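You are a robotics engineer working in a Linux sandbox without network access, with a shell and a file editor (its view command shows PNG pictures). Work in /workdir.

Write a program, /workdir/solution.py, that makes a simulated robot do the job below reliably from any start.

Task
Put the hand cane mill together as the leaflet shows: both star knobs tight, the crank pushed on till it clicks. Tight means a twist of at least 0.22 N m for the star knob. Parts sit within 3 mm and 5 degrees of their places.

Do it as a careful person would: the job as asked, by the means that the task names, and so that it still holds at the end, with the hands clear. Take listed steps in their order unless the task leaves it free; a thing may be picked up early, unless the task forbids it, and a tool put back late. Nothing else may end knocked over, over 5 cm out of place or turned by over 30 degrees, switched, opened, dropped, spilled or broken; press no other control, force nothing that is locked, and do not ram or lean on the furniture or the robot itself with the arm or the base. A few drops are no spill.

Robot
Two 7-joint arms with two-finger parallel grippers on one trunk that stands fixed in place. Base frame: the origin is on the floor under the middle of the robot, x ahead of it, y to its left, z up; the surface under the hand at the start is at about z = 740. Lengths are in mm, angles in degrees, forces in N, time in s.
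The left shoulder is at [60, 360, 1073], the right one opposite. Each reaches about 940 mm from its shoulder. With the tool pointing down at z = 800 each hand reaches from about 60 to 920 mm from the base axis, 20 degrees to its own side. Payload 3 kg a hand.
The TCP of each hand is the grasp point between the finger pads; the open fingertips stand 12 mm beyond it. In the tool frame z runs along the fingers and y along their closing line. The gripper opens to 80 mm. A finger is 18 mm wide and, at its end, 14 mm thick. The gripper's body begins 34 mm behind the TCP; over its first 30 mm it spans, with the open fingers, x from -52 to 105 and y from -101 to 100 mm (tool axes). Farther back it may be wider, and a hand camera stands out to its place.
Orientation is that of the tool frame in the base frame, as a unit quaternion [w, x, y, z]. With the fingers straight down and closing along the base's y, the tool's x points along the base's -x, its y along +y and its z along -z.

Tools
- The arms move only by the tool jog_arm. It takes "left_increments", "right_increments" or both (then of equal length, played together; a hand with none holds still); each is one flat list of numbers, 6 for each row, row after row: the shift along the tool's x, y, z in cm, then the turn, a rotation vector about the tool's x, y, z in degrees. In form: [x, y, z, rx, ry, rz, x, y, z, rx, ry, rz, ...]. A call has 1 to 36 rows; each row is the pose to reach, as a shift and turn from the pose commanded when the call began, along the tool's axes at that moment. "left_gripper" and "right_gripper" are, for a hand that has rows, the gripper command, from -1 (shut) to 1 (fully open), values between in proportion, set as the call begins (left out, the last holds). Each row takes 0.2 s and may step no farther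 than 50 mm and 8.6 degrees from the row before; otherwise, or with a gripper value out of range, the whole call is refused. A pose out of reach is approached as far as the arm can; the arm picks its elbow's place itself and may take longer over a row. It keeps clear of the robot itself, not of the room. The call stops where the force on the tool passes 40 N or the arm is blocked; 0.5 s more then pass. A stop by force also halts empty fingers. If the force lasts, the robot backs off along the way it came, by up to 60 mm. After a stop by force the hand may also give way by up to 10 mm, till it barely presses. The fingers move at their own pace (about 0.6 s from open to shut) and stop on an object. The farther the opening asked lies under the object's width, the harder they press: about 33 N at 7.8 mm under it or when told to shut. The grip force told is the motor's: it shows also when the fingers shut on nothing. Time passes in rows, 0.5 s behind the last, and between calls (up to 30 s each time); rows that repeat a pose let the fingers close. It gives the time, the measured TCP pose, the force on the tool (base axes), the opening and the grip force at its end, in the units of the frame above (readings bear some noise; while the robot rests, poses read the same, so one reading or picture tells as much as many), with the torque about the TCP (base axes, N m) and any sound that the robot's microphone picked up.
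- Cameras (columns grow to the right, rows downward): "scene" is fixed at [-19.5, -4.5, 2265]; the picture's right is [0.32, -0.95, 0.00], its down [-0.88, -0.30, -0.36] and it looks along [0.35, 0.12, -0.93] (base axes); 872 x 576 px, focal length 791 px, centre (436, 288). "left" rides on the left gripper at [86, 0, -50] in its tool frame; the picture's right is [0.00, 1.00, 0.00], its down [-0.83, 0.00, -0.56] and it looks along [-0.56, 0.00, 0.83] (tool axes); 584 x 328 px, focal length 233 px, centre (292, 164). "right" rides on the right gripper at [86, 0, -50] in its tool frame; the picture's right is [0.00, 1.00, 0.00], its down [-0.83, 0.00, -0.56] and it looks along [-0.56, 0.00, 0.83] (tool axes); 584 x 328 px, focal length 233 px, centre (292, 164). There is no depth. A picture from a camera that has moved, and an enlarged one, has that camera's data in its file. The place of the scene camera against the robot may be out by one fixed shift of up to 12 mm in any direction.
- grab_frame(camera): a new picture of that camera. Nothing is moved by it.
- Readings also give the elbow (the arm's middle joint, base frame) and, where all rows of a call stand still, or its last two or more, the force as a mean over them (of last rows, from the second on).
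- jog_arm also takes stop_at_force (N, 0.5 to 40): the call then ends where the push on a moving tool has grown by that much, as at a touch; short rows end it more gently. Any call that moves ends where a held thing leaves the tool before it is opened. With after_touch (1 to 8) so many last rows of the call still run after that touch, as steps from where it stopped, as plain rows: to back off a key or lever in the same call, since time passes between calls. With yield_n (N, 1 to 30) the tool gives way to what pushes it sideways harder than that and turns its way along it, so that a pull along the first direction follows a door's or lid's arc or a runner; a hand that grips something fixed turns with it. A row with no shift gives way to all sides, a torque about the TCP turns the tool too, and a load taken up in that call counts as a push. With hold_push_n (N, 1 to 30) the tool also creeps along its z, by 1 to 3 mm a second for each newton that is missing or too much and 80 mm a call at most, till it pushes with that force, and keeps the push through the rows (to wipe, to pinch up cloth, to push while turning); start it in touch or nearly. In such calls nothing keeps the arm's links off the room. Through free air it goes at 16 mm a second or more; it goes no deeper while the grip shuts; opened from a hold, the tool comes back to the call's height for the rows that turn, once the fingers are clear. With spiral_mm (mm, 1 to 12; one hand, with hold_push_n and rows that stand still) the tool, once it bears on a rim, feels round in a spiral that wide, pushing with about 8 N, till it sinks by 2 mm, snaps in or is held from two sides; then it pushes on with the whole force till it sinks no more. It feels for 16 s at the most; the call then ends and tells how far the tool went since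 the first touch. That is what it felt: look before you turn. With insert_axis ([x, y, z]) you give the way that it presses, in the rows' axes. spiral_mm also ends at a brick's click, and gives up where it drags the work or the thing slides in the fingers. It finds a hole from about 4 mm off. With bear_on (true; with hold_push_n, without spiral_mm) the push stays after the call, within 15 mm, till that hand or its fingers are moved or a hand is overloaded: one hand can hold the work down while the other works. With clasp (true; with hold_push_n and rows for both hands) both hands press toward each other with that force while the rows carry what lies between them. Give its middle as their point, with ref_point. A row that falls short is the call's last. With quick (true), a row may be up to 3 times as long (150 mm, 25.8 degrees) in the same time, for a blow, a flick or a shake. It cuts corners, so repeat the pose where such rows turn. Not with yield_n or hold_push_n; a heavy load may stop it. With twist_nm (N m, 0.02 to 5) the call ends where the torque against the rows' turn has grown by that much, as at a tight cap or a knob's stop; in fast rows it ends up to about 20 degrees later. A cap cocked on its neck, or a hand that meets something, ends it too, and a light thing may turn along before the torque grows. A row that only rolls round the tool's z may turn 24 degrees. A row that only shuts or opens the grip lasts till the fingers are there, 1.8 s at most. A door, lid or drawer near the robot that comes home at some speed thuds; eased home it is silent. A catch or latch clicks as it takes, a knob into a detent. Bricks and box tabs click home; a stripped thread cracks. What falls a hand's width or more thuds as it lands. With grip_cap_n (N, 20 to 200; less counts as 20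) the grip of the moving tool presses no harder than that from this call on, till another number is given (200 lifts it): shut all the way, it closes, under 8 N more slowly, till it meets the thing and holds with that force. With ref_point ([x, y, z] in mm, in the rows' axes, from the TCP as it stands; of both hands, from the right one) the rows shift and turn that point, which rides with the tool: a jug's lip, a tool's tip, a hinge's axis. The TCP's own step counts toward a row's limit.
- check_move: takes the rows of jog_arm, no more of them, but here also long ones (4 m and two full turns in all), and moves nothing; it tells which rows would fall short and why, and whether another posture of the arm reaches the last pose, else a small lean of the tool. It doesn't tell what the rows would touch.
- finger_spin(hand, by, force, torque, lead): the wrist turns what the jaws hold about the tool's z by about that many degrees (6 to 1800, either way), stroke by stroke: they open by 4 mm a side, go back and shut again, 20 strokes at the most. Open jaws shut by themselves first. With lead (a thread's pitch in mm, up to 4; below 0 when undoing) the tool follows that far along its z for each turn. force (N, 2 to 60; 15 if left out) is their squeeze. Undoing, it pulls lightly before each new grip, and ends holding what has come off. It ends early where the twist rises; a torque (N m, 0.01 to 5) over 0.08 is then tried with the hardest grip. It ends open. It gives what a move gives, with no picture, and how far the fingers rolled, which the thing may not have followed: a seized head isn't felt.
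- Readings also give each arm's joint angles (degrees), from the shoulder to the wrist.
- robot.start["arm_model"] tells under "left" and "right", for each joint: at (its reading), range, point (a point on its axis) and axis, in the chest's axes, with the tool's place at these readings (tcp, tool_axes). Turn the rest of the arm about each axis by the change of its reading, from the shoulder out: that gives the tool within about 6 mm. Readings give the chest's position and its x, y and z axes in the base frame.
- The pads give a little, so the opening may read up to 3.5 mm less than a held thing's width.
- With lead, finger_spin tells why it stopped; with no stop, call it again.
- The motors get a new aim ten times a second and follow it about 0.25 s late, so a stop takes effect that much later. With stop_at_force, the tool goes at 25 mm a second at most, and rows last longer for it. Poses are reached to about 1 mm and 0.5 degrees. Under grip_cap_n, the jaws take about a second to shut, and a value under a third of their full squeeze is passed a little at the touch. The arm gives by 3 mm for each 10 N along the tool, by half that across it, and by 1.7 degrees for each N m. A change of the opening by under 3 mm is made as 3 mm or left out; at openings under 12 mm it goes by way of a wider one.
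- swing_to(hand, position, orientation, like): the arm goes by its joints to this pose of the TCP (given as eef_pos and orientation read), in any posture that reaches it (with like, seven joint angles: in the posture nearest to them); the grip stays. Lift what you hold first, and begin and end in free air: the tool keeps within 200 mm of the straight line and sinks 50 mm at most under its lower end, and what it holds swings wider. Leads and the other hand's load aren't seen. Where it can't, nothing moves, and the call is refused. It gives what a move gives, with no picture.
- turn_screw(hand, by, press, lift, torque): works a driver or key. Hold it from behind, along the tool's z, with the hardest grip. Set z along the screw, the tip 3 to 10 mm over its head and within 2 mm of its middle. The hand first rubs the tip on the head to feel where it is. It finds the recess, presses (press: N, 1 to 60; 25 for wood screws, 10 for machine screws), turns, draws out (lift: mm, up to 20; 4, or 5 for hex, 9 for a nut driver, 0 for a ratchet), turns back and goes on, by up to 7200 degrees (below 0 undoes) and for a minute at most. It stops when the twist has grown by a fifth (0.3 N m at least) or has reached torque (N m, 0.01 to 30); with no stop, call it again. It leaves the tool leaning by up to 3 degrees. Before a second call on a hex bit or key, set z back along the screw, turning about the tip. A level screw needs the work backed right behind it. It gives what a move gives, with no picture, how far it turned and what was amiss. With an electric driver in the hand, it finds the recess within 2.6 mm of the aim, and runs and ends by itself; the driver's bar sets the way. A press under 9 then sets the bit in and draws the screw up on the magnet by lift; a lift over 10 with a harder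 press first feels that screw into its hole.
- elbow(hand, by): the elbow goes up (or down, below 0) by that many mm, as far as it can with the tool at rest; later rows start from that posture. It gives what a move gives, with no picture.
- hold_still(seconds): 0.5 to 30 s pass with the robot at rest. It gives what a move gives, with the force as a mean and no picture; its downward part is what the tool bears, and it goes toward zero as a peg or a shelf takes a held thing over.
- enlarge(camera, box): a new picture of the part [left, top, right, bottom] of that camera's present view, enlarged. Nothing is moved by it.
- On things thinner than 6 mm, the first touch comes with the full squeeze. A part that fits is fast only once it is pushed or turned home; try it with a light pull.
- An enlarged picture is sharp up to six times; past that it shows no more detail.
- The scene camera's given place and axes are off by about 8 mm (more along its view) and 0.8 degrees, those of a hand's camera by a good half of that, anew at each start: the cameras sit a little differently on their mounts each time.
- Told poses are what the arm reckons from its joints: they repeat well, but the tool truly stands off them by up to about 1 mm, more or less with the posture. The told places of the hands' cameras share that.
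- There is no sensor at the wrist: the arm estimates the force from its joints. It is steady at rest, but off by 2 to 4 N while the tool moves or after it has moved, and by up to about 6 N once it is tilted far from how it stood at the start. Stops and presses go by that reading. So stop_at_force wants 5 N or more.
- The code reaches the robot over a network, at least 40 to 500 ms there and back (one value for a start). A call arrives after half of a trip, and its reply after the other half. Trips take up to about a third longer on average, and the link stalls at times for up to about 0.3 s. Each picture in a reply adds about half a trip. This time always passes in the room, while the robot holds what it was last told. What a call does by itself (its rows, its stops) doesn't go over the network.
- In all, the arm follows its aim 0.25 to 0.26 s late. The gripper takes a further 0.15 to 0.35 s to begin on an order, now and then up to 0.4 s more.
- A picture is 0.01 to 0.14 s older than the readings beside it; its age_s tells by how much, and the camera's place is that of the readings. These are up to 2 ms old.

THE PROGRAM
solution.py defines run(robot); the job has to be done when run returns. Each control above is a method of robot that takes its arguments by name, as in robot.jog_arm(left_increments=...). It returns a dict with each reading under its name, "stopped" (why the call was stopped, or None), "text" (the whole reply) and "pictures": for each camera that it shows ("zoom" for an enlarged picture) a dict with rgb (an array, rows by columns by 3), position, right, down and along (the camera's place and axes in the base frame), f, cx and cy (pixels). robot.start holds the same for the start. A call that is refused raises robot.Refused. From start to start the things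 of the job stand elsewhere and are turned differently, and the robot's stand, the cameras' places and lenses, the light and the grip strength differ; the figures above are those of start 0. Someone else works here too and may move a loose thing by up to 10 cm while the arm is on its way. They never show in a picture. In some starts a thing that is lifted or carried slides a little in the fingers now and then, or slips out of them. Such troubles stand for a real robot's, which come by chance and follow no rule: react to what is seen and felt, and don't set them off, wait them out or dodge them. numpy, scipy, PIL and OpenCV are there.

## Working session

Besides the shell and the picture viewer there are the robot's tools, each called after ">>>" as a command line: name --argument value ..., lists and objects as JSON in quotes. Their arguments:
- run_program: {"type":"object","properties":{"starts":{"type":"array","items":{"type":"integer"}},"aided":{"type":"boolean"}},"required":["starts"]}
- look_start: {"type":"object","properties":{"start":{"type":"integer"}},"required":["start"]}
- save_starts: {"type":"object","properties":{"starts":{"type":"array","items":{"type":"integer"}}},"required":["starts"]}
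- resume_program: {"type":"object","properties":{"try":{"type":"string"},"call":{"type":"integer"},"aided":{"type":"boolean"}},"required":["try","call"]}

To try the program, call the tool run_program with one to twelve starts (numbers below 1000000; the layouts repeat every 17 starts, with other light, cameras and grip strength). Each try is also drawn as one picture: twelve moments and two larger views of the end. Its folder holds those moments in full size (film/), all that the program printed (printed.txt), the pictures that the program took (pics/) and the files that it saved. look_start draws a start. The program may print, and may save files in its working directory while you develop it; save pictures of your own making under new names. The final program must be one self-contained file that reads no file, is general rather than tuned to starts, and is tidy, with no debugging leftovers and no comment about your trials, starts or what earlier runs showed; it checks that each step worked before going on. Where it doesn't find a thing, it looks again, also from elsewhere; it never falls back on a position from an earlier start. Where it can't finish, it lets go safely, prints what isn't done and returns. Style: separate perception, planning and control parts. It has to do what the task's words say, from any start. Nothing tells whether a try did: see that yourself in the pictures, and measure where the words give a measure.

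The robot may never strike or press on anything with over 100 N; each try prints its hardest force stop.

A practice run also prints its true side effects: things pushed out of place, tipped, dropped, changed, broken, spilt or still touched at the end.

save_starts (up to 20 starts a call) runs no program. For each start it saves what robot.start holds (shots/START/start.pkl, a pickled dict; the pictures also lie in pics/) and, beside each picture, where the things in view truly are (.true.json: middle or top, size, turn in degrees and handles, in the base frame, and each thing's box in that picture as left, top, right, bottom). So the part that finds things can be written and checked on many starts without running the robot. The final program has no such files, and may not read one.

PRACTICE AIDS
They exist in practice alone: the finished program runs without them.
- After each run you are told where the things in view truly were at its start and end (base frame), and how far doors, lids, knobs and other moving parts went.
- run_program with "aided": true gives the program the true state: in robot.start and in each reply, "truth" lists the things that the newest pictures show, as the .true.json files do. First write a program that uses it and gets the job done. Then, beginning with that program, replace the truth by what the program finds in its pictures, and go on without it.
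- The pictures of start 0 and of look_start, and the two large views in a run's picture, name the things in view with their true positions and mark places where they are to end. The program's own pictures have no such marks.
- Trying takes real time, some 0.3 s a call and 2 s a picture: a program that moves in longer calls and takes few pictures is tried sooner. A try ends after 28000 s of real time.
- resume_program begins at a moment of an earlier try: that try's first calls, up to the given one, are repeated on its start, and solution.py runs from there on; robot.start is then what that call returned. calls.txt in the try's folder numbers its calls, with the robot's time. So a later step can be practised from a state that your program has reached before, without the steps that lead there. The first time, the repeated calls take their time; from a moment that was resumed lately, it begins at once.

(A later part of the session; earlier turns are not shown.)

>>> run_program --starts '[93,84,89,92,94,95,96,97]' --aided true

```text
start 93: the program ran to its end; ended at 1687 s after 880 calls; force stops 0; side effects: none; picture: runs/058_start93/film.png
truly, at the start (base frame, mm): juice pan middle [526.0, 415.0, 752.0], turned 153.0 degrees; pulp sieve middle [606.0, 627.0, 750.0], turned -25.0 degrees; low bearing block middle [618.0, -42.0, 749.0], turned -173.0 degrees; tall bearing block middle [752.0, 224.0, 764.0], turned 156.0 degrees; pinned bearing block middle [503.0, 51.0, 755.0], turned -136.0 degrees; rubber buffer middle [596.0, -122.0, 748.0], turned -9.0 degrees; low bearing block middle [648.0, 38.0, 749.0], turned 19.0 degrees; tall bearing block middle [391.0, -95.0, 764.0], turned 46.0 degrees; pinned bearing block middle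 [435.0, 277.0, 755.0], turned -105.0 degrees; rubber buffer middle [342.0, 7.0, 748.0], turned -42.0 degrees; short roller middle [651.0, 454.0, 776.0], turned 6.0 degrees; long roller middle [736.0, 450.0, 776.0], turned 6.0 degrees; bridge plate middle [759.0, 112.0, 759.0], turned -101.0 degrees; gear cover middle [791.0, 638.0, 811.0], turned 158.0 degrees; star knob middle [564.0, 88.0, 754.0], turned 168.0 degrees; star knob middle [703.0, -61.0, 754.0], turned 99.0 degrees
truly, at the end (base frame, mm): juice pan middle [593.0, 193.0, 762.0], turned 91.0 degrees; pulp sieve middle [592.0, 192.0, 772.0], turned -89.0 degrees; low bearing block middle [591.0, 251.0, 803.0], turned -89.0 degrees; tall bearing block middle [591.0, 251.0, 836.0], turned -89.0 degrees; pinned bearing block middle [591.0, 251.0, 876.0], turned -89.0 degrees; rubber buffer middle [592.0, 251.0, 887.0], turned 43.0 degrees; low bearing block middle [594.0, 135.0, 803.0], turned -89.0 degrees; tall bearing block middle [593.0, 135.0, 836.0], turned 92.0 degrees; pinned bearing block middle [594.0, 135.0, 876.0], turned 91.0 degrees; rubber buffer middle [594.0, 136.0, 887.0], turned -176.0 degrees; short roller middle [592.0, 204.0, 812.0], turned 1.0 degrees; long roller middle [593.0, 190.0, 861.0], turned 1.0 degrees; bridge plate middle [707.0, 132.0, 752.0], turned -114.0 degrees; gear cover middle [791.0, 638.0, 811.0], turned 158.0 degrees; star knob middle [564.0, 88.0, 754.0], turned 168.0 degrees; star knob middle [703.0, -61.0, 754.0], turned 99.0 degrees
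Stopped: the bridge plate lies where no hand can get at it.
Not fitted: bridge plate, star knob, star knob, gear cover, crank.
filled 12 cpu 199 wall 1446 rss 217

start 84: the program ran to its end; ended at 3748 s after 1597 calls; force stops 0; side effects: none; picture: runs/058_start84/film.png
truly, at the start (base frame, mm): juice pan middle [466.0, 344.0, 752.0], turned 78.0 degrees; pulp sieve middle [484.0, 510.0, 750.0], turned -76.0 degrees; low bearing block middle [681.0, 25.0, 749.0], turned -70.0 degrees; tall bearing block middle [822.0, -72.0, 764.0], turned 76.0 degrees; pinned bearing block middle [435.0, 164.0, 755.0], turned 168.0 degrees; rubber buffer middle [456.0, -301.0, 748.0], turned 136.0 degrees; low bearing block middle [708.0, -79.0, 749.0], turned 96.0 degrees; tall bearing block middle [598.0, -22.0, 764.0], turned 126.0 degrees; pinned bearing block middle [721.0, -175.0, 755.0], turned -91.0 degrees; rubber buffer middle [653.0, -272.0, 748.0], turned 159.0 degrees; short roller middle [612.0, 475.0, 776.0], turned 15.0 degrees; long roller middle [697.0, 485.0, 776.0], turned 15.0 degrees; bridge plate middle [715.0, 196.0, 759.0], turned -66.0 degrees; gear cover middle [704.0, 684.0, 811.0], turned 67.0 degrees; star knob middle [595.0, -359.0, 754.0], turned 80.0 degrees; star knob middle [393.0, -5.0, 754.0], turned -143.0 degrees
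truly, at the end (base frame, mm): juice pan middle [551.0, 168.0, 762.0], turned 93.0 degrees; pulp sieve middle [552.0, 168.0, 772.0], turned 93.0 degrees; pinned bearing block middle [549.0, 227.0, 876.0], turned -87.0 degrees; tall bearing block middle [555.0, 111.0, 836.0], turned -88.0 degrees; rubber buffer middle [549.0, 227.0, 887.0], turned -63.0 degrees; short roller middle [551.0, 178.0, 812.0], turned 3.0 degrees; long roller middle [552.0, 166.0, 861.0], turned 3.0 degrees; bridge plate middle [552.0, 169.0, 901.0], turned -87.0 degrees; gear cover middle [547.0, 261.0, 821.0], turned -87.0 degrees; star knob middle [534.0, 110.0, 920.0], turned 103.0 degrees; star knob middle [570.0, 228.0, 920.0], turned -135.0 degrees; crank middle [451.0, -240.0, 780.0], turned 136.0 degrees
Stopped: the crank could not be brought to hand.
Not fitted: crank.
filled 16 cpu 226 wall 2850 rss 192

start 89: the program ran to its end; ended at 819 s after 322 calls; force stops 0; side effects: none; picture: runs/058_start89/film.png
truly, at the start (base frame, mm): juice pan middle [398.0, 294.0, 752.0], turned -125.0 degrees; low bearing block middle [710.0, 1.0, 749.0], turned 170.0 degrees; tall bearing block middle [592.0, -77.0, 764.0], turned -3.0 degrees; pinned bearing block middle [300.0, 170.0, 755.0], turned 109.0 degrees; rubber buffer middle [505.0, 43.0, 748.0], turned -41.0 degrees; low bearing block middle [429.0, 181.0, 749.0], turned -27.0 degrees; tall bearing block middle [577.0, 44.0, 764.0], turned 86.0 degrees; pinned bearing block middle [597.0, -10.0, 755.0], turned 147.0 degrees; rubber buffer middle [789.0, -161.0, 748.0], turned 115.0 degrees; short roller middle [654.0, 399.0, 776.0], turned -1.0 degrees; long roller middle [737.0, 384.0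, 776.0], turned -1.0 degrees; bridge plate middle [682.0, 184.0, 759.0], turned -76.0 degrees; gear cover middle [684.0, 585.0, 811.0], turned -40.0 degrees; star knob middle [488.0, -35.0, 754.0], turned 118.0 degrees; star knob middle [480.0, -192.0, 754.0], turned -105.0 degrees; crank middle [674.0, -228.0, 753.0], turned -11.0 degrees
truly, at the end (base frame, mm): juice pan middle [532.0, 163.0, 762.0], turned -91.0 degrees; pulp sieve middle [533.0, 163.0, 772.0], turned -91.0 degrees; low bearing block middle [532.0, 106.0, 803.0], turned -91.0 degrees; tall bearing block middle [592.0, -77.0, 764.0], turned -3.0 degrees; pinned bearing block middle [300.0, 170.0, 755.0], turned 109.0 degrees; rubber buffer middle [505.0, 43.0, 748.0], turned -41.0 degrees; low bearing block middle [534.0, 221.0, 803.0], turned 89.0 degrees; tall bearing block middle [577.0, 44.0, 764.0], turned 86.0 degrees; pinned bearing block middle [597.0, -10.0, 755.0], turned 147.0 degrees; rubber buffer middle [789.0, -161.0, 748.0], turned 115.0 degrees; short roller middle [674.0, 400.0, 784.0], turned -4.0 degrees; long roller middle [735.0, 384.0, 776.0], turned -4.0 degrees; bridge plate middle [682.0, 184.0, 759.0], turned -76.0 degrees; gear cover middle [684.0, 585.0, 811.0], turned -40.0 degrees; star knob middle [488.0, -35.0, 754.0], turned 118.0 degrees; star knob middle [480.0, -192.0, 754.0], turned -105.0 degrees
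Stopped: the place is out of the arm's reach.
Not fitted: short roller, tall bearing block, tall bearing block, long roller, pinned bearing block, pinned bearing block, rubber buffer, rubber buffer, bridge plate, star knob, star knob, gear cover, crank.
filled 4 cpu 234 wall 815 rss 215

start 92: the program ran to its end; ended at 2114 s after 883 calls; force stops 0; side effects: none; picture: runs/058_start92/film.png
truly, at the start (base frame, mm): juice pan middle [439.0, 226.0, 752.0], turned 17.0 degrees; pulp sieve middle [685.0, 520.0, 750.0], turned -71.0 degrees; low bearing block middle [505.0, -106.0, 749.0], turned 118.0 degrees; tall bearing block middle [634.0, -236.0, 764.0], turned 61.0 degrees; pinned bearing block middle [535.0, -452.0, 755.0], turned -138.0 degrees; rubber buffer middle [803.0, -204.0, 748.0], turned 17.0 degrees; low bearing block middle [773.0, -128.0, 749.0], turned -68.0 degrees; tall bearing block middle [625.0, -120.0, 764.0], turned -142.0 degrees; pinned bearing block middle [800.0, 49.0, 755.0], turned 168.0 degrees; rubber buffer middle [498.0, -183.0, 748.0], turned -122.0 degrees; short roller middle [639.0, 290.0, 776.0], turned 6.0 degrees; long roller middle [724.0, 285.0, 776.0], turned 6.0 degrees; bridge plate middle [739.0, -3.0, 759.0], turned -88.0 degrees; gear cover middle [697.0, 119.0, 811.0], turned -14.0 degrees; star knob middle [664.0, -53.0, 754.0], turned -121.0 degrees; star knob middle [487.0, -307.0, 754.0], turned 146.0 degrees
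truly, at the end (base frame, mm): juice pan middle [578.0, 52.0, 762.0], turned 93.0 degrees; pulp sieve middle [578.0, 52.0, 772.0], turned -87.0 degrees; low bearing block middle [579.0, -7.0, 803.0], turned -88.0 degrees; pinned bearing block middle [580.0, -7.0, 876.0], turned -88.0 degrees; rubber buffer middle [579.0, -8.0, 887.0], turned 20.0 degrees; tall bearing block middle [580.0, -7.0, 836.0], turned 92.0 degrees; pinned bearing block middle [574.0, 110.0, 876.0], turned -87.0 degrees; rubber buffer middle [575.0, 109.0, 887.0], turned -80.0 degrees; short roller middle [576.0, 61.0, 812.0], turned 2.0 degrees; long roller middle [577.0, 49.0, 861.0], turned -178.0 degrees; bridge plate middle [577.0, 51.0, 901.0], turned -88.0 degrees; gear cover middle [573.0, 143.0, 821.0], turned -88.0 degrees; star knob middle [596.0, 110.0, 920.0], turned -132.0 degrees; star knob middle [558.0, -8.0, 920.0], turned 169.0 degrees; crank middle [583.0, -75.0, 817.0], turned 5.0 degrees
The mill is put together.
filled 17 cpu 142 wall 1771 rss 222

start 94: the program ran to its end; ended at 1758 s after 686 calls; force stops 0; side effects: none; picture: runs/058_start94/film.png
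truly, at the start (base frame, mm): juice pan middle [546.0, 269.0, 752.0], turned -69.0 degrees; pulp sieve middle [474.0, 387.0, 750.0], turned -85.0 degrees; low bearing block middle [485.0, 59.0, 749.0], turned 5.0 degrees; tall bearing block middle [507.0, -277.0, 764.0], turned -44.0 degrees; pinned bearing block middle [671.0, -439.0, 755.0], turned 43.0 degrees; rubber buffer middle [493.0, 2.0, 748.0], turned 26.0 degrees; low bearing block middle [490.0, -92.0, 749.0], turned 122.0 degrees; tall bearing block middle [740.0, -181.0, 764.0], turned -143.0 degrees; pinned bearing block middle [891.0, -158.0, 755.0], turned -176.0 degrees; rubber buffer middle [628.0, -374.0, 748.0], turned 65.0 degrees; short roller middle [701.0, 362.0, 776.0], turned -12.0 degrees; long roller middle [780.0, 331.0, 776.0], turned -12.0 degrees; bridge plate middle [770.0, 140.0, 759.0], turned -102.0 degrees; gear cover middle [456.0, 508.0, 811.0], turned -103.0 degrees; star knob middle [729.0, 1.0, 754.0], turned 120.0 degrees; star knob middle [666.0, -112.0, 754.0], turned 4.0 degrees
truly, at the end (base frame, mm): juice pan middle [607.0, 74.0, 762.0], turned -88.0 degrees; pulp sieve middle [606.0, 74.0, 772.0], turned 92.0 degrees; tall bearing block middle [610.0, 16.0, 836.0], turned 92.0 degrees; pinned bearing block middle [610.0, 16.0, 876.0], turned 92.0 degrees; rubber buffer middle [606.0, 133.0, 887.0], turned 53.0 degrees; low bearing block middle [610.0, 16.0, 803.0], turned -88.0 degrees; pinned bearing block middle [606.0, 133.0, 876.0], turned -88.0 degrees; rubber buffer middle [609.0, 16.0, 887.0], turned 67.0 degrees; short roller middle [608.0, 86.0, 812.0], turned -178.0 degrees; long roller middle [608.0, 72.0, 861.0], turned -178.0 degrees; bridge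 plate middle [609.0, 74.0, 901.0], turned -88.0 degrees; gear cover middle [604.0, 166.0, 821.0], turned -88.0 degrees; star knob middle [627.0, 133.0, 920.0], turned 161.0 degrees; star knob middle [589.0, 15.0, 920.0], turned -15.0 degrees; crank middle [613.0, -52.0, 817.0], turned 2.0 degrees
The mill is put together.
filled 17 cpu 88 wall 1466 rss 220

start 95: the program ran to its end; ended at 1655 s after 712 calls; force stops 0; side effects: mill crank was dropped, not set down; mill cover was dropped, not set down; mill bridge was dropped, not set down; mill upper was dropped, not set down; picture: runs/058_start95/film.png
truly, at the start (base frame, mm): juice pan middle [366.0, 216.0, 752.0], turned 161.0 degrees; pulp sieve middle [414.0, 492.0, 750.0], turned -74.0 degrees; low bearing block middle [635.0, 89.0, 749.0], turned -89.0 degrees; tall bearing block middle [685.0, 304.0, 764.0], turned 10.0 degrees; pinned bearing block middle [641.0, -314.0, 755.0], turned -174.0 degrees; rubber buffer middle [406.0, -70.0, 748.0], turned -53.0 degrees; low bearing block middle [622.0, -127.0, 749.0], turned -179.0 degrees; tall bearing block middle [527.0, -215.0, 764.0], turned 175.0 degrees; pinned bearing block middle [646.0, 25.0, 755.0], turned 89.0 degrees; rubber buffer middle [725.0, 1.0, 748.0], turned -100.0 degrees; short roller middle [605.0, 440.0, 776.0], turned 31.0 degrees; long roller middle [684.0, 472.0, 776.0], turned 31.0 degrees; bridge plate middle [741.0, 135.0, 759.0], turned -87.0 degrees; gear cover middle [724.0, 636.0, 811.0], turned 97.0 degrees; star knob middle [808.0, -169.0, 754.0], turned -124.0 degrees; star knob middle [450.0, -328.0, 754.0], turned 137.0 degrees
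truly, at the end (base frame, mm): juice pan middle [543.0, 198.0, 762.0], turned 96.0 degrees; pulp sieve middle [543.0, 198.0, 772.0], turned -84.0 degrees; tall bearing block middle [549.0, 142.0, 836.0], turned 96.0 degrees; pinned bearing block middle [549.0, 141.0, 876.0], turned 96.0 degrees; rubber buffer middle [550.0, 141.0, 887.0], turned 60.0 degrees; low bearing block middle [549.0, 141.0, 803.0], turned 96.0 degrees; pinned bearing block middle [537.0, 258.0, 876.0], turned 96.0 degrees; rubber buffer middle [536.0, 258.0, 887.0], turned -48.0 degrees; short roller middle [542.0, 210.0, 812.0], turned 6.0 degrees; long roller middle [543.0, 198.0, 861.0], turned -174.0 degrees; bridge plate middle [543.0, 200.0, 901.0], turned -84.0 degrees; gear cover middle [533.0, 291.0, 821.0], turned -84.0 degrees; star knob middle [528.0, 140.0, 920.0], turned -2.0 degrees; star knob middle [558.0, 259.0, 920.0], turned 99.0 degrees; crank middle [556.0, 74.0, 817.0], turned 7.0 degrees
The mill is put together.
filled 17 cpu 154 wall 1479 rss 225

start 96: the program ran to its end; ended at 3564 s after 1598 calls; force stops 3, the hardest at 40 N; side effects: none; picture: runs/058_start96/film.png
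truly, at the start (base frame, mm): juice pan middle [398.0, 272.0, 752.0], turned -67.0 degrees; pulp sieve middle [524.0, 490.0, 750.0], turned 11.0 degrees; low bearing block middle [656.0, -175.0, 749.0], turned 47.0 degrees; tall bearing block middle [543.0, -222.0, 764.0], turned 18.0 degrees; pinned bearing block middle [360.0, -144.0, 755.0], turned 116.0 degrees; rubber buffer middle [805.0, -303.0, 748.0], turned -51.0 degrees; low bearing block middle [443.0, -180.0, 749.0], turned 35.0 degrees; tall bearing block middle [551.0, -134.0, 764.0], turned 140.0 degrees; pinned bearing block middle [639.0, -277.0, 755.0], turned -28.0 degrees; rubber buffer middle [395.0, -295.0, 748.0], turned -148.0 degrees; short roller middle [652.0, 422.0, 776.0], turned -6.0 degrees; long roller middle [734.0, 400.0, 776.0], turned -6.0 degrees; bridge plate middle [709.0, 27.0, 759.0], turned -56.0 degrees; gear cover middle [635.0, 685.0, 811.0], turned 179.0 degrees; star knob middle [604.0, 9.0, 754.0], turned -177.0 degrees; star knob middle [528.0, -322.0, 754.0], turned 68.0 degrees
truly, at the end (base frame, mm): juice pan middle [564.0, 145.0, 762.0], turned -92.0 degrees; pulp sieve middle [565.0, 145.0, 772.0], turned -93.0 degrees; tall bearing block middle [568.0, 204.0, 836.0], turned 87.0 degrees; pinned bearing block middle [562.0, 87.0, 876.0], turned -93.0 degrees; rubber buffer middle [566.0, 203.0, 887.0], turned 95.0 degrees; tall bearing block middle [562.0, 88.0, 836.0], turned -92.0 degrees; pinned bearing block middle [567.0, 203.0, 876.0], turned 87.0 degrees; short roller middle [565.0, 156.0, 812.0], turned 178.0 degrees; long roller middle [565.0, 144.0, 861.0], turned -2.0 degrees; bridge plate middle [565.0, 145.0, 901.0], turned 88.0 degrees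; gear cover middle [635.0, 685.0, 811.0], turned 179.0 degrees; star knob middle [479.0, -359.0, 754.0], turned 71.0 degrees; star knob middle [541.0, 88.0, 920.0], turned 101.0 degrees; crank middle [781.0, -159.0, 753.0], turned 4.0 degrees
Stopped: the star knob could not be brought to hand.
Not fitted: star knob, gear cover, crank.
filled 14 cpu 305 wall 2738 rss 233

start 97: the program ran to its end; ended at 1834 s after 736 calls; force stops 0; side effects: none; picture: runs/058_start97/film.png
truly, at the start (base frame, mm): juice pan middle [501.0, 329.0, 752.0], turned -150.0 degrees; pulp sieve middle [585.0, 648.0, 750.0], turned -110.0 degrees; low bearing block middle [807.0, -242.0, 749.0], turned -158.0 degrees; tall bearing block middle [402.0, 71.0, 764.0], turned 46.0 degrees; pinned bearing block middle [716.0, -170.0, 755.0], turned -172.0 degrees; rubber buffer middle [553.0, -379.0, 748.0], turned 32.0 degrees; low bearing block middle [522.0, -199.0, 749.0], turned -28.0 degrees; tall bearing block middle [499.0, -127.0, 764.0], turned -150.0 degrees; pinned bearing block middle [452.0, -20.0, 755.0], turned -88.0 degrees; rubber buffer middle [551.0, -315.0, 748.0], turned 133.0 degrees; short roller middle [634.0, 429.0, 776.0], turned -4.0 degrees; long roller middle [717.0, 410.0, 776.0], turned -4.0 degrees; bridge plate middle [706.0, 28.0, 759.0], turned -115.0 degrees; gear cover middle [790.0, 350.0, 811.0], turned -2.0 degrees; star knob middle [425.0, -281.0, 754.0], turned -104.0 degrees; star knob middle [416.0, -90.0, 754.0], turned 121.0 degrees
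truly, at the end (base frame, mm): juice pan middle [553.0, 112.0, 762.0], turned -89.0 degrees; pulp sieve middle [553.0, 112.0, 772.0], turned 91.0 degrees; tall bearing block middle [551.0, 171.0, 836.0], turned 92.0 degrees; pinned bearing block middle [555.0, 54.0, 876.0], turned 92.0 degrees; rubber buffer middle [555.0, 54.0, 887.0], turned -27.0 degrees; low bearing block middle [554.0, 54.0, 803.0], turned 92.0 degrees; tall bearing block middle [554.0, 55.0, 836.0], turned -88.0 degrees; pinned bearing block middle [551.0, 171.0, 876.0], turned 92.0 degrees; rubber buffer middle [551.0, 171.0, 887.0], turned -128.0 degrees; short roller middle [553.0, 122.0, 812.0], turned 1.0 degrees; long roller middle [553.0, 111.0, 861.0], turned -178.0 degrees; bridge plate middle [553.0, 112.0, 901.0], turned -89.0 degrees; gear cover middle [551.0, 205.0, 821.0], turned -89.0 degrees; star knob middle [533.0, 54.0, 920.0], turned -79.0 degrees; star knob middle [573.0, 171.0, 920.0], turned 167.0 degrees; crank middle [557.0, -14.0, 817.0], turned 3.0 degrees
The mill is put together.
filled 17 cpu 113 wall 1544 rss 222
```

```bash
cd /workdir; awk '/STEP 9/{p=1} p' runs/058_start96/log.txt | grep -v "^  [0-9]" | cut -c1-150 | head -70
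```

```text
==== STEP 9 star knob call 715 t 1513.8
identify star k [464 19 756] True star k 0.68 [461 20 753] up [-0.87 0.23 0.44] truth-est [-0.1 -0.2 0.5] tilt 64 <81>
PLAN star knob right seat from [528 -320] to [541 88 904] cost 2+0 w 32.5 lean 0
inspect star k  0.53 [1.7 -2.0 -0.0 -0.0 -0.0 0.3] truth-est [0.6 0.9 0.0] tilt 0 <82>
held star k 0.63 [-0.3 0.0 0.1 -0.1 0.4 0.1] truth-est [-0.7 0.7 0.0] tilt 0 <83>
remeasure frame True [0.3 0.6 0.1 0.0 0.0 0.0]
held star k 0.61 [-0.2 0.0 0.1 -0.1 0.1 0.0] truth-est [0.2 0.1 0.7] tilt 0 <84>
remeasure frame True [0.1 0.6 0.1 0.0 0.0 -0.0]
confirm star k True 0.64 vis 0.98 [0.2 0.5 0.1 -0.0 -0.0 43.1] truth-est [-0.2 -0.3 1.7] tilt 0 <85>
PLAN star knob right MOVE from [454 31] to [379 -114 749] cost 32+33 w 41.11363277726625 lean 0
inspect star k  0.62 [0.2 -0.2 0.4 0.3 -0.1 -0.2] truth-est [-0.2 0.3 0.5] tilt 64 <86>
held star k 0.09 [0.2 -0.1 0.2 0.0 0.2 -0.0] truth-est [-6.7 -1.5 1.5] tilt 84 <87>
refresh right gone star knob [390 -120 755] 0.68 up [-0.9 0.2 0.4] truth-est [-14.0 -3.0 -0.8] tilt 64
refresh right new star knob [377 -120 754] 0.34 up [-0.9 0.0 0.4] truth-est [-1.0 -2.8 -0.2] tilt 64
identify star k [379 -120 756] True star k 0.66 [376 -122 754] up [-0.87 0.24 0.44] truth-est [0.0 -0.7 0.5] tilt 64 <88>
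PLAN star knob left MOVE from [363 -122] to [354 41 749] cost 33+32 w 39.779644967729276 lean 0
inspect star k  0.51 [-0.0 -0.5 0.2 -0.4 0.1 0.2] truth-est [-0.2 -0.4 0.5] tilt 64 <89>
held star k 0.44 [-1.6 0.6 1.0 -0.3 0.2 -3.8] truth-est [-0.7 0.7 1.8] tilt 64 <90>
identify star k [361 28 756] True star k 0.67 [361 30 753] up [-0.87 0.24 0.44] truth-est [0.5 -0.3 0.6] tilt 64 <91>
PLAN star knob right MOVE from [353 41] to [407 -121 749] cost 32+33 w 38.92035945371496 lean 0
inspect star k  0.56 [0.2 -0.7 0.8 -0.4 0.1 0.2] truth-est [0.4 0.7 0.6] tilt 64 <92>
held star k 0.02 [-0.0 -0.0 -0.1 -0.0 -0.0 -0.0] truth-est [-5.7 2.8 1.2] tilt 76 <93>
identify star k [422 -120 756] True star k 0.62 [411 -118 753] up [-0.87 0.23 0.44] truth-est [0.5 -0.3 1.2] tilt 64 <94>
PLAN star knob left MOVE from [399 -118] to [396 -259 749] cost 32+32 w 35.62549958238361 lean 0
inspect star k  0.54 [0.2 -0.2 0.4 -0.1 0.0 0.1] truth-est [0.1 -0.2 1.2] tilt 64 <95>
held star k 0.57 [0.1 -0.1 -0.4 0.0 -0.2 -0.0] truth-est [0.7 0.7 0.6] tilt 64 <96>
identify star k [389 -272 756] True star k 0.66 [390 -270 753] up [-0.87 0.23 0.44] truth-est [0.5 -0.3 1.3] tilt 64 <97>
PLAN star knob left MOVE from [397 -259] to [407 -120 749] cost 32+32 w 38.608144611250054 lean 0
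inspect star k  0.63 [-0.2 -0.9 0.0 -0.1 0.0 0.0] truth-est [1.3 -0.7 1.3] tilt 64 <98>
held star k 0.08 [-0.0 -0.2 -0.1 0.1 -0.1 -0.0] truth-est [-4.9 2.1 2.6] tilt 76 <99>
identify star k [423 -120 756] True star k 0.62 [411 -118 753] up [-0.86 0.23 0.45] truth-est [0.1 -0.3 1.1] tilt 64 <100>
PLAN star knob left MOVE from [398 -118] to [401 -263 749] cost 33+32 w 39.32993587996381 lean 0
inspect star k  0.51 [0.1 0.0 0.2 -0.7 0.2 0.3] truth-est [-0.1 -0.6 1.1] tilt 64 <101>
held star k 0.53 [-1.9 0.0 -0.8 0.2 2.0 -8.6] truth-est [0.9 0.4 0.2] tilt 65 <102>
identify star k [388 -271 756] True star k 0.68 [390 -269 753] up [-0.87 0.23 0.44] truth-est [0.5 -0.3 1.2] tilt 64 <103>
PLAN star knob left MOVE from [399 -261] to [368 -130 749] cost 32+32 w 39.962741573432595 lean 0
inspect star k  0.63 [-0.0 0.5 -0.3 -0.1 0.0 0.1] truth-est [-0.0 -0.2 1.2] tilt 64 <104>
!! SETBACK the left hand did not arrive: out of reach
held star k 0.05 [-0.0 -0.0 -0.0 0.0 0.1 -0.0] truth-est [-2.0 6.5 3.5] tilt 83 <105>
identify star k [388 -270 754] True star k 0.33 [403 -264 759] up [0.51 -0.75 -0.43] truth-est [-4.5 11.0 -5.4] tilt 62 <106>
PLAN star knob left MOVE from [408 -276] to [499 -156 748] cost 6+11 w 36 lean 4
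inspect star k  0.26 [0.0 0.6 0.2 2.7 0.2 -1.3] truth-est [-4.4 10.9 -5.4] tilt 62 <107>
held star k 0.22 [-0.2 -0.0 -0.3 0.1 -0.0 -0.0] truth-est [10.2 5.7 5.5] tilt 116 <108>
refresh right gone star knob [510 -150 754] 0.33 up [0.9 0.0 0.4] truth-est [30.0 22.0 -0.2] tilt 64
refresh right new star knob [539 -126 754] 0.37 up [-0.9 -0.0 0.4] truth-est [0.7 -1.5 -0.2] tilt 64
identify star k [537 -126 756] True star k 0.65 [540 -129 753] up [-0.87 -0.22 0.44] truth-est [0.2 0.6 1.2] tilt 64 <109>
PLAN star knob right MOVE from [552 -130] to [612 -265 749] cost 32+32 w 39.28642595490911 lean 0
inspect star k  0.60 [-0.1 0.0 -0.1 -0.1 -0.0 0.1] truth-est [0.1 0.7 1.2] tilt 64 <110>
held star k 0.05 [0.2 0.1 0.2 -0.1 0.1 0.0] truth-est [3.4 -6.1 3.3] tilt 79 <111>
identify star k [598 -271 756] True star k 0.60 [606 -280 752] up [-0.87 -0.24 0.44] truth-est [0.2 -0.1 1.7] tilt 64 <112>
PLAN star knob right MOVE from [617 -286] to [461 -263 749] cost 32+34 w 40.42200965621148 lean 0
inspect star k  0.59 [-0.2 -0.1 -0.4 0.3 0.1 -0.2] truth-est [-0.3 0.1 1.7] tilt 64 <113>
held star k 0.03 [-0.0 0.1 0.0 -0.0 -0.0 0.0] truth-est [5.2 -10.6 3.3] tilt 87 <114>
refresh right gone star knob [450 -270 755] 0.60 up [-0.9 -0.2 0.4] truth-est [12.0 -15.0 -0.8] tilt 64
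refresh left new star knob [463 -286 754] 0.34 up [-0.9 -0.0 0.4] truth-est [-0.6 0.8 -0.2] tilt 64
identify star k [460 -285 756] True star k 0.64 [461 -285 753] up [-0.87 -0.23 0.45] truth-est [0.5 -0.2 1.4] tilt 64 <115>
PLAN star knob left MOVE from [474 -288] to [531 -159 748] cost 32+32 w 38.5128788564997 lean 0
inspect star k  0.63 [-0.2 -0.0 -0.4 0.0 0.0 -0.0] truth-est [0.1 -0.1 1.4] tilt 64 <116>
held star k 0.69 [2.0 -0.7 -1.5 0.1 0.1 -6.9] truth-est [-0.0 -1.0 0.2] tilt 63 <117>
identify star k [542 -148 756] True star k 0.59 [541 -150 753] up [-0.87 -0.22 0.44] truth-est [0.1 0.5 1.2] tilt 64 <118>
PLAN star knob right MOVE from [533 -159] to [395 -162 749] cost 32+34 w 41.122894140626265 lean 0
inspect star k  0.42 [-0.2 -0.0 -0.3 0.3 0.1 -0.1] truth-est [0.3 0.8 1.2] tilt 64 <119>
held star k 0.16 [-0.0 -0.1 0.1 -0.0 -0.0 -0.0] truth-est [2.6 0.4 1.4] tilt 65 <120>
identify star k [389 -148 756] True star k 0.63 [392 -149 753] up [-0.87 -0.22 0.44] truth-est [-0.0 0.3 1.3] tilt 64 <121>
PLAN star knob left MOVE from [397 -161] to [528 -178 749] cost 32+32 w 40.50496457927494 lean 0
inspect star k  0.65 [0.1 -0.3 -0.0 -0.0 -0.0 0.0] truth-est [-0.3 0.3 1.3] tilt 64 <122>
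held star k 0.13 [-0.1 -0.2 -0.1 0.1 -0.1 -0.0] truth-est [-4.4 3.7 2.0] tilt 81 <123>
identify star k [543 -180 756] True star k 0.62 [530 -174 753] up [-0.87 -0.23 0.44] truth-est [-0.3 -0.3 1.3] tilt 64 <124>
PLAN star knob right MOVE from [520 -167] to [534 -319 749] cost 32+32 w 40.484844091159175 lean 0
inspect star k  0.64 [0.0 0.1 0.1 0.1 0.0 -0.0] truth-est [-0.5 -0.3 1.3] tilt 64 <125>
```

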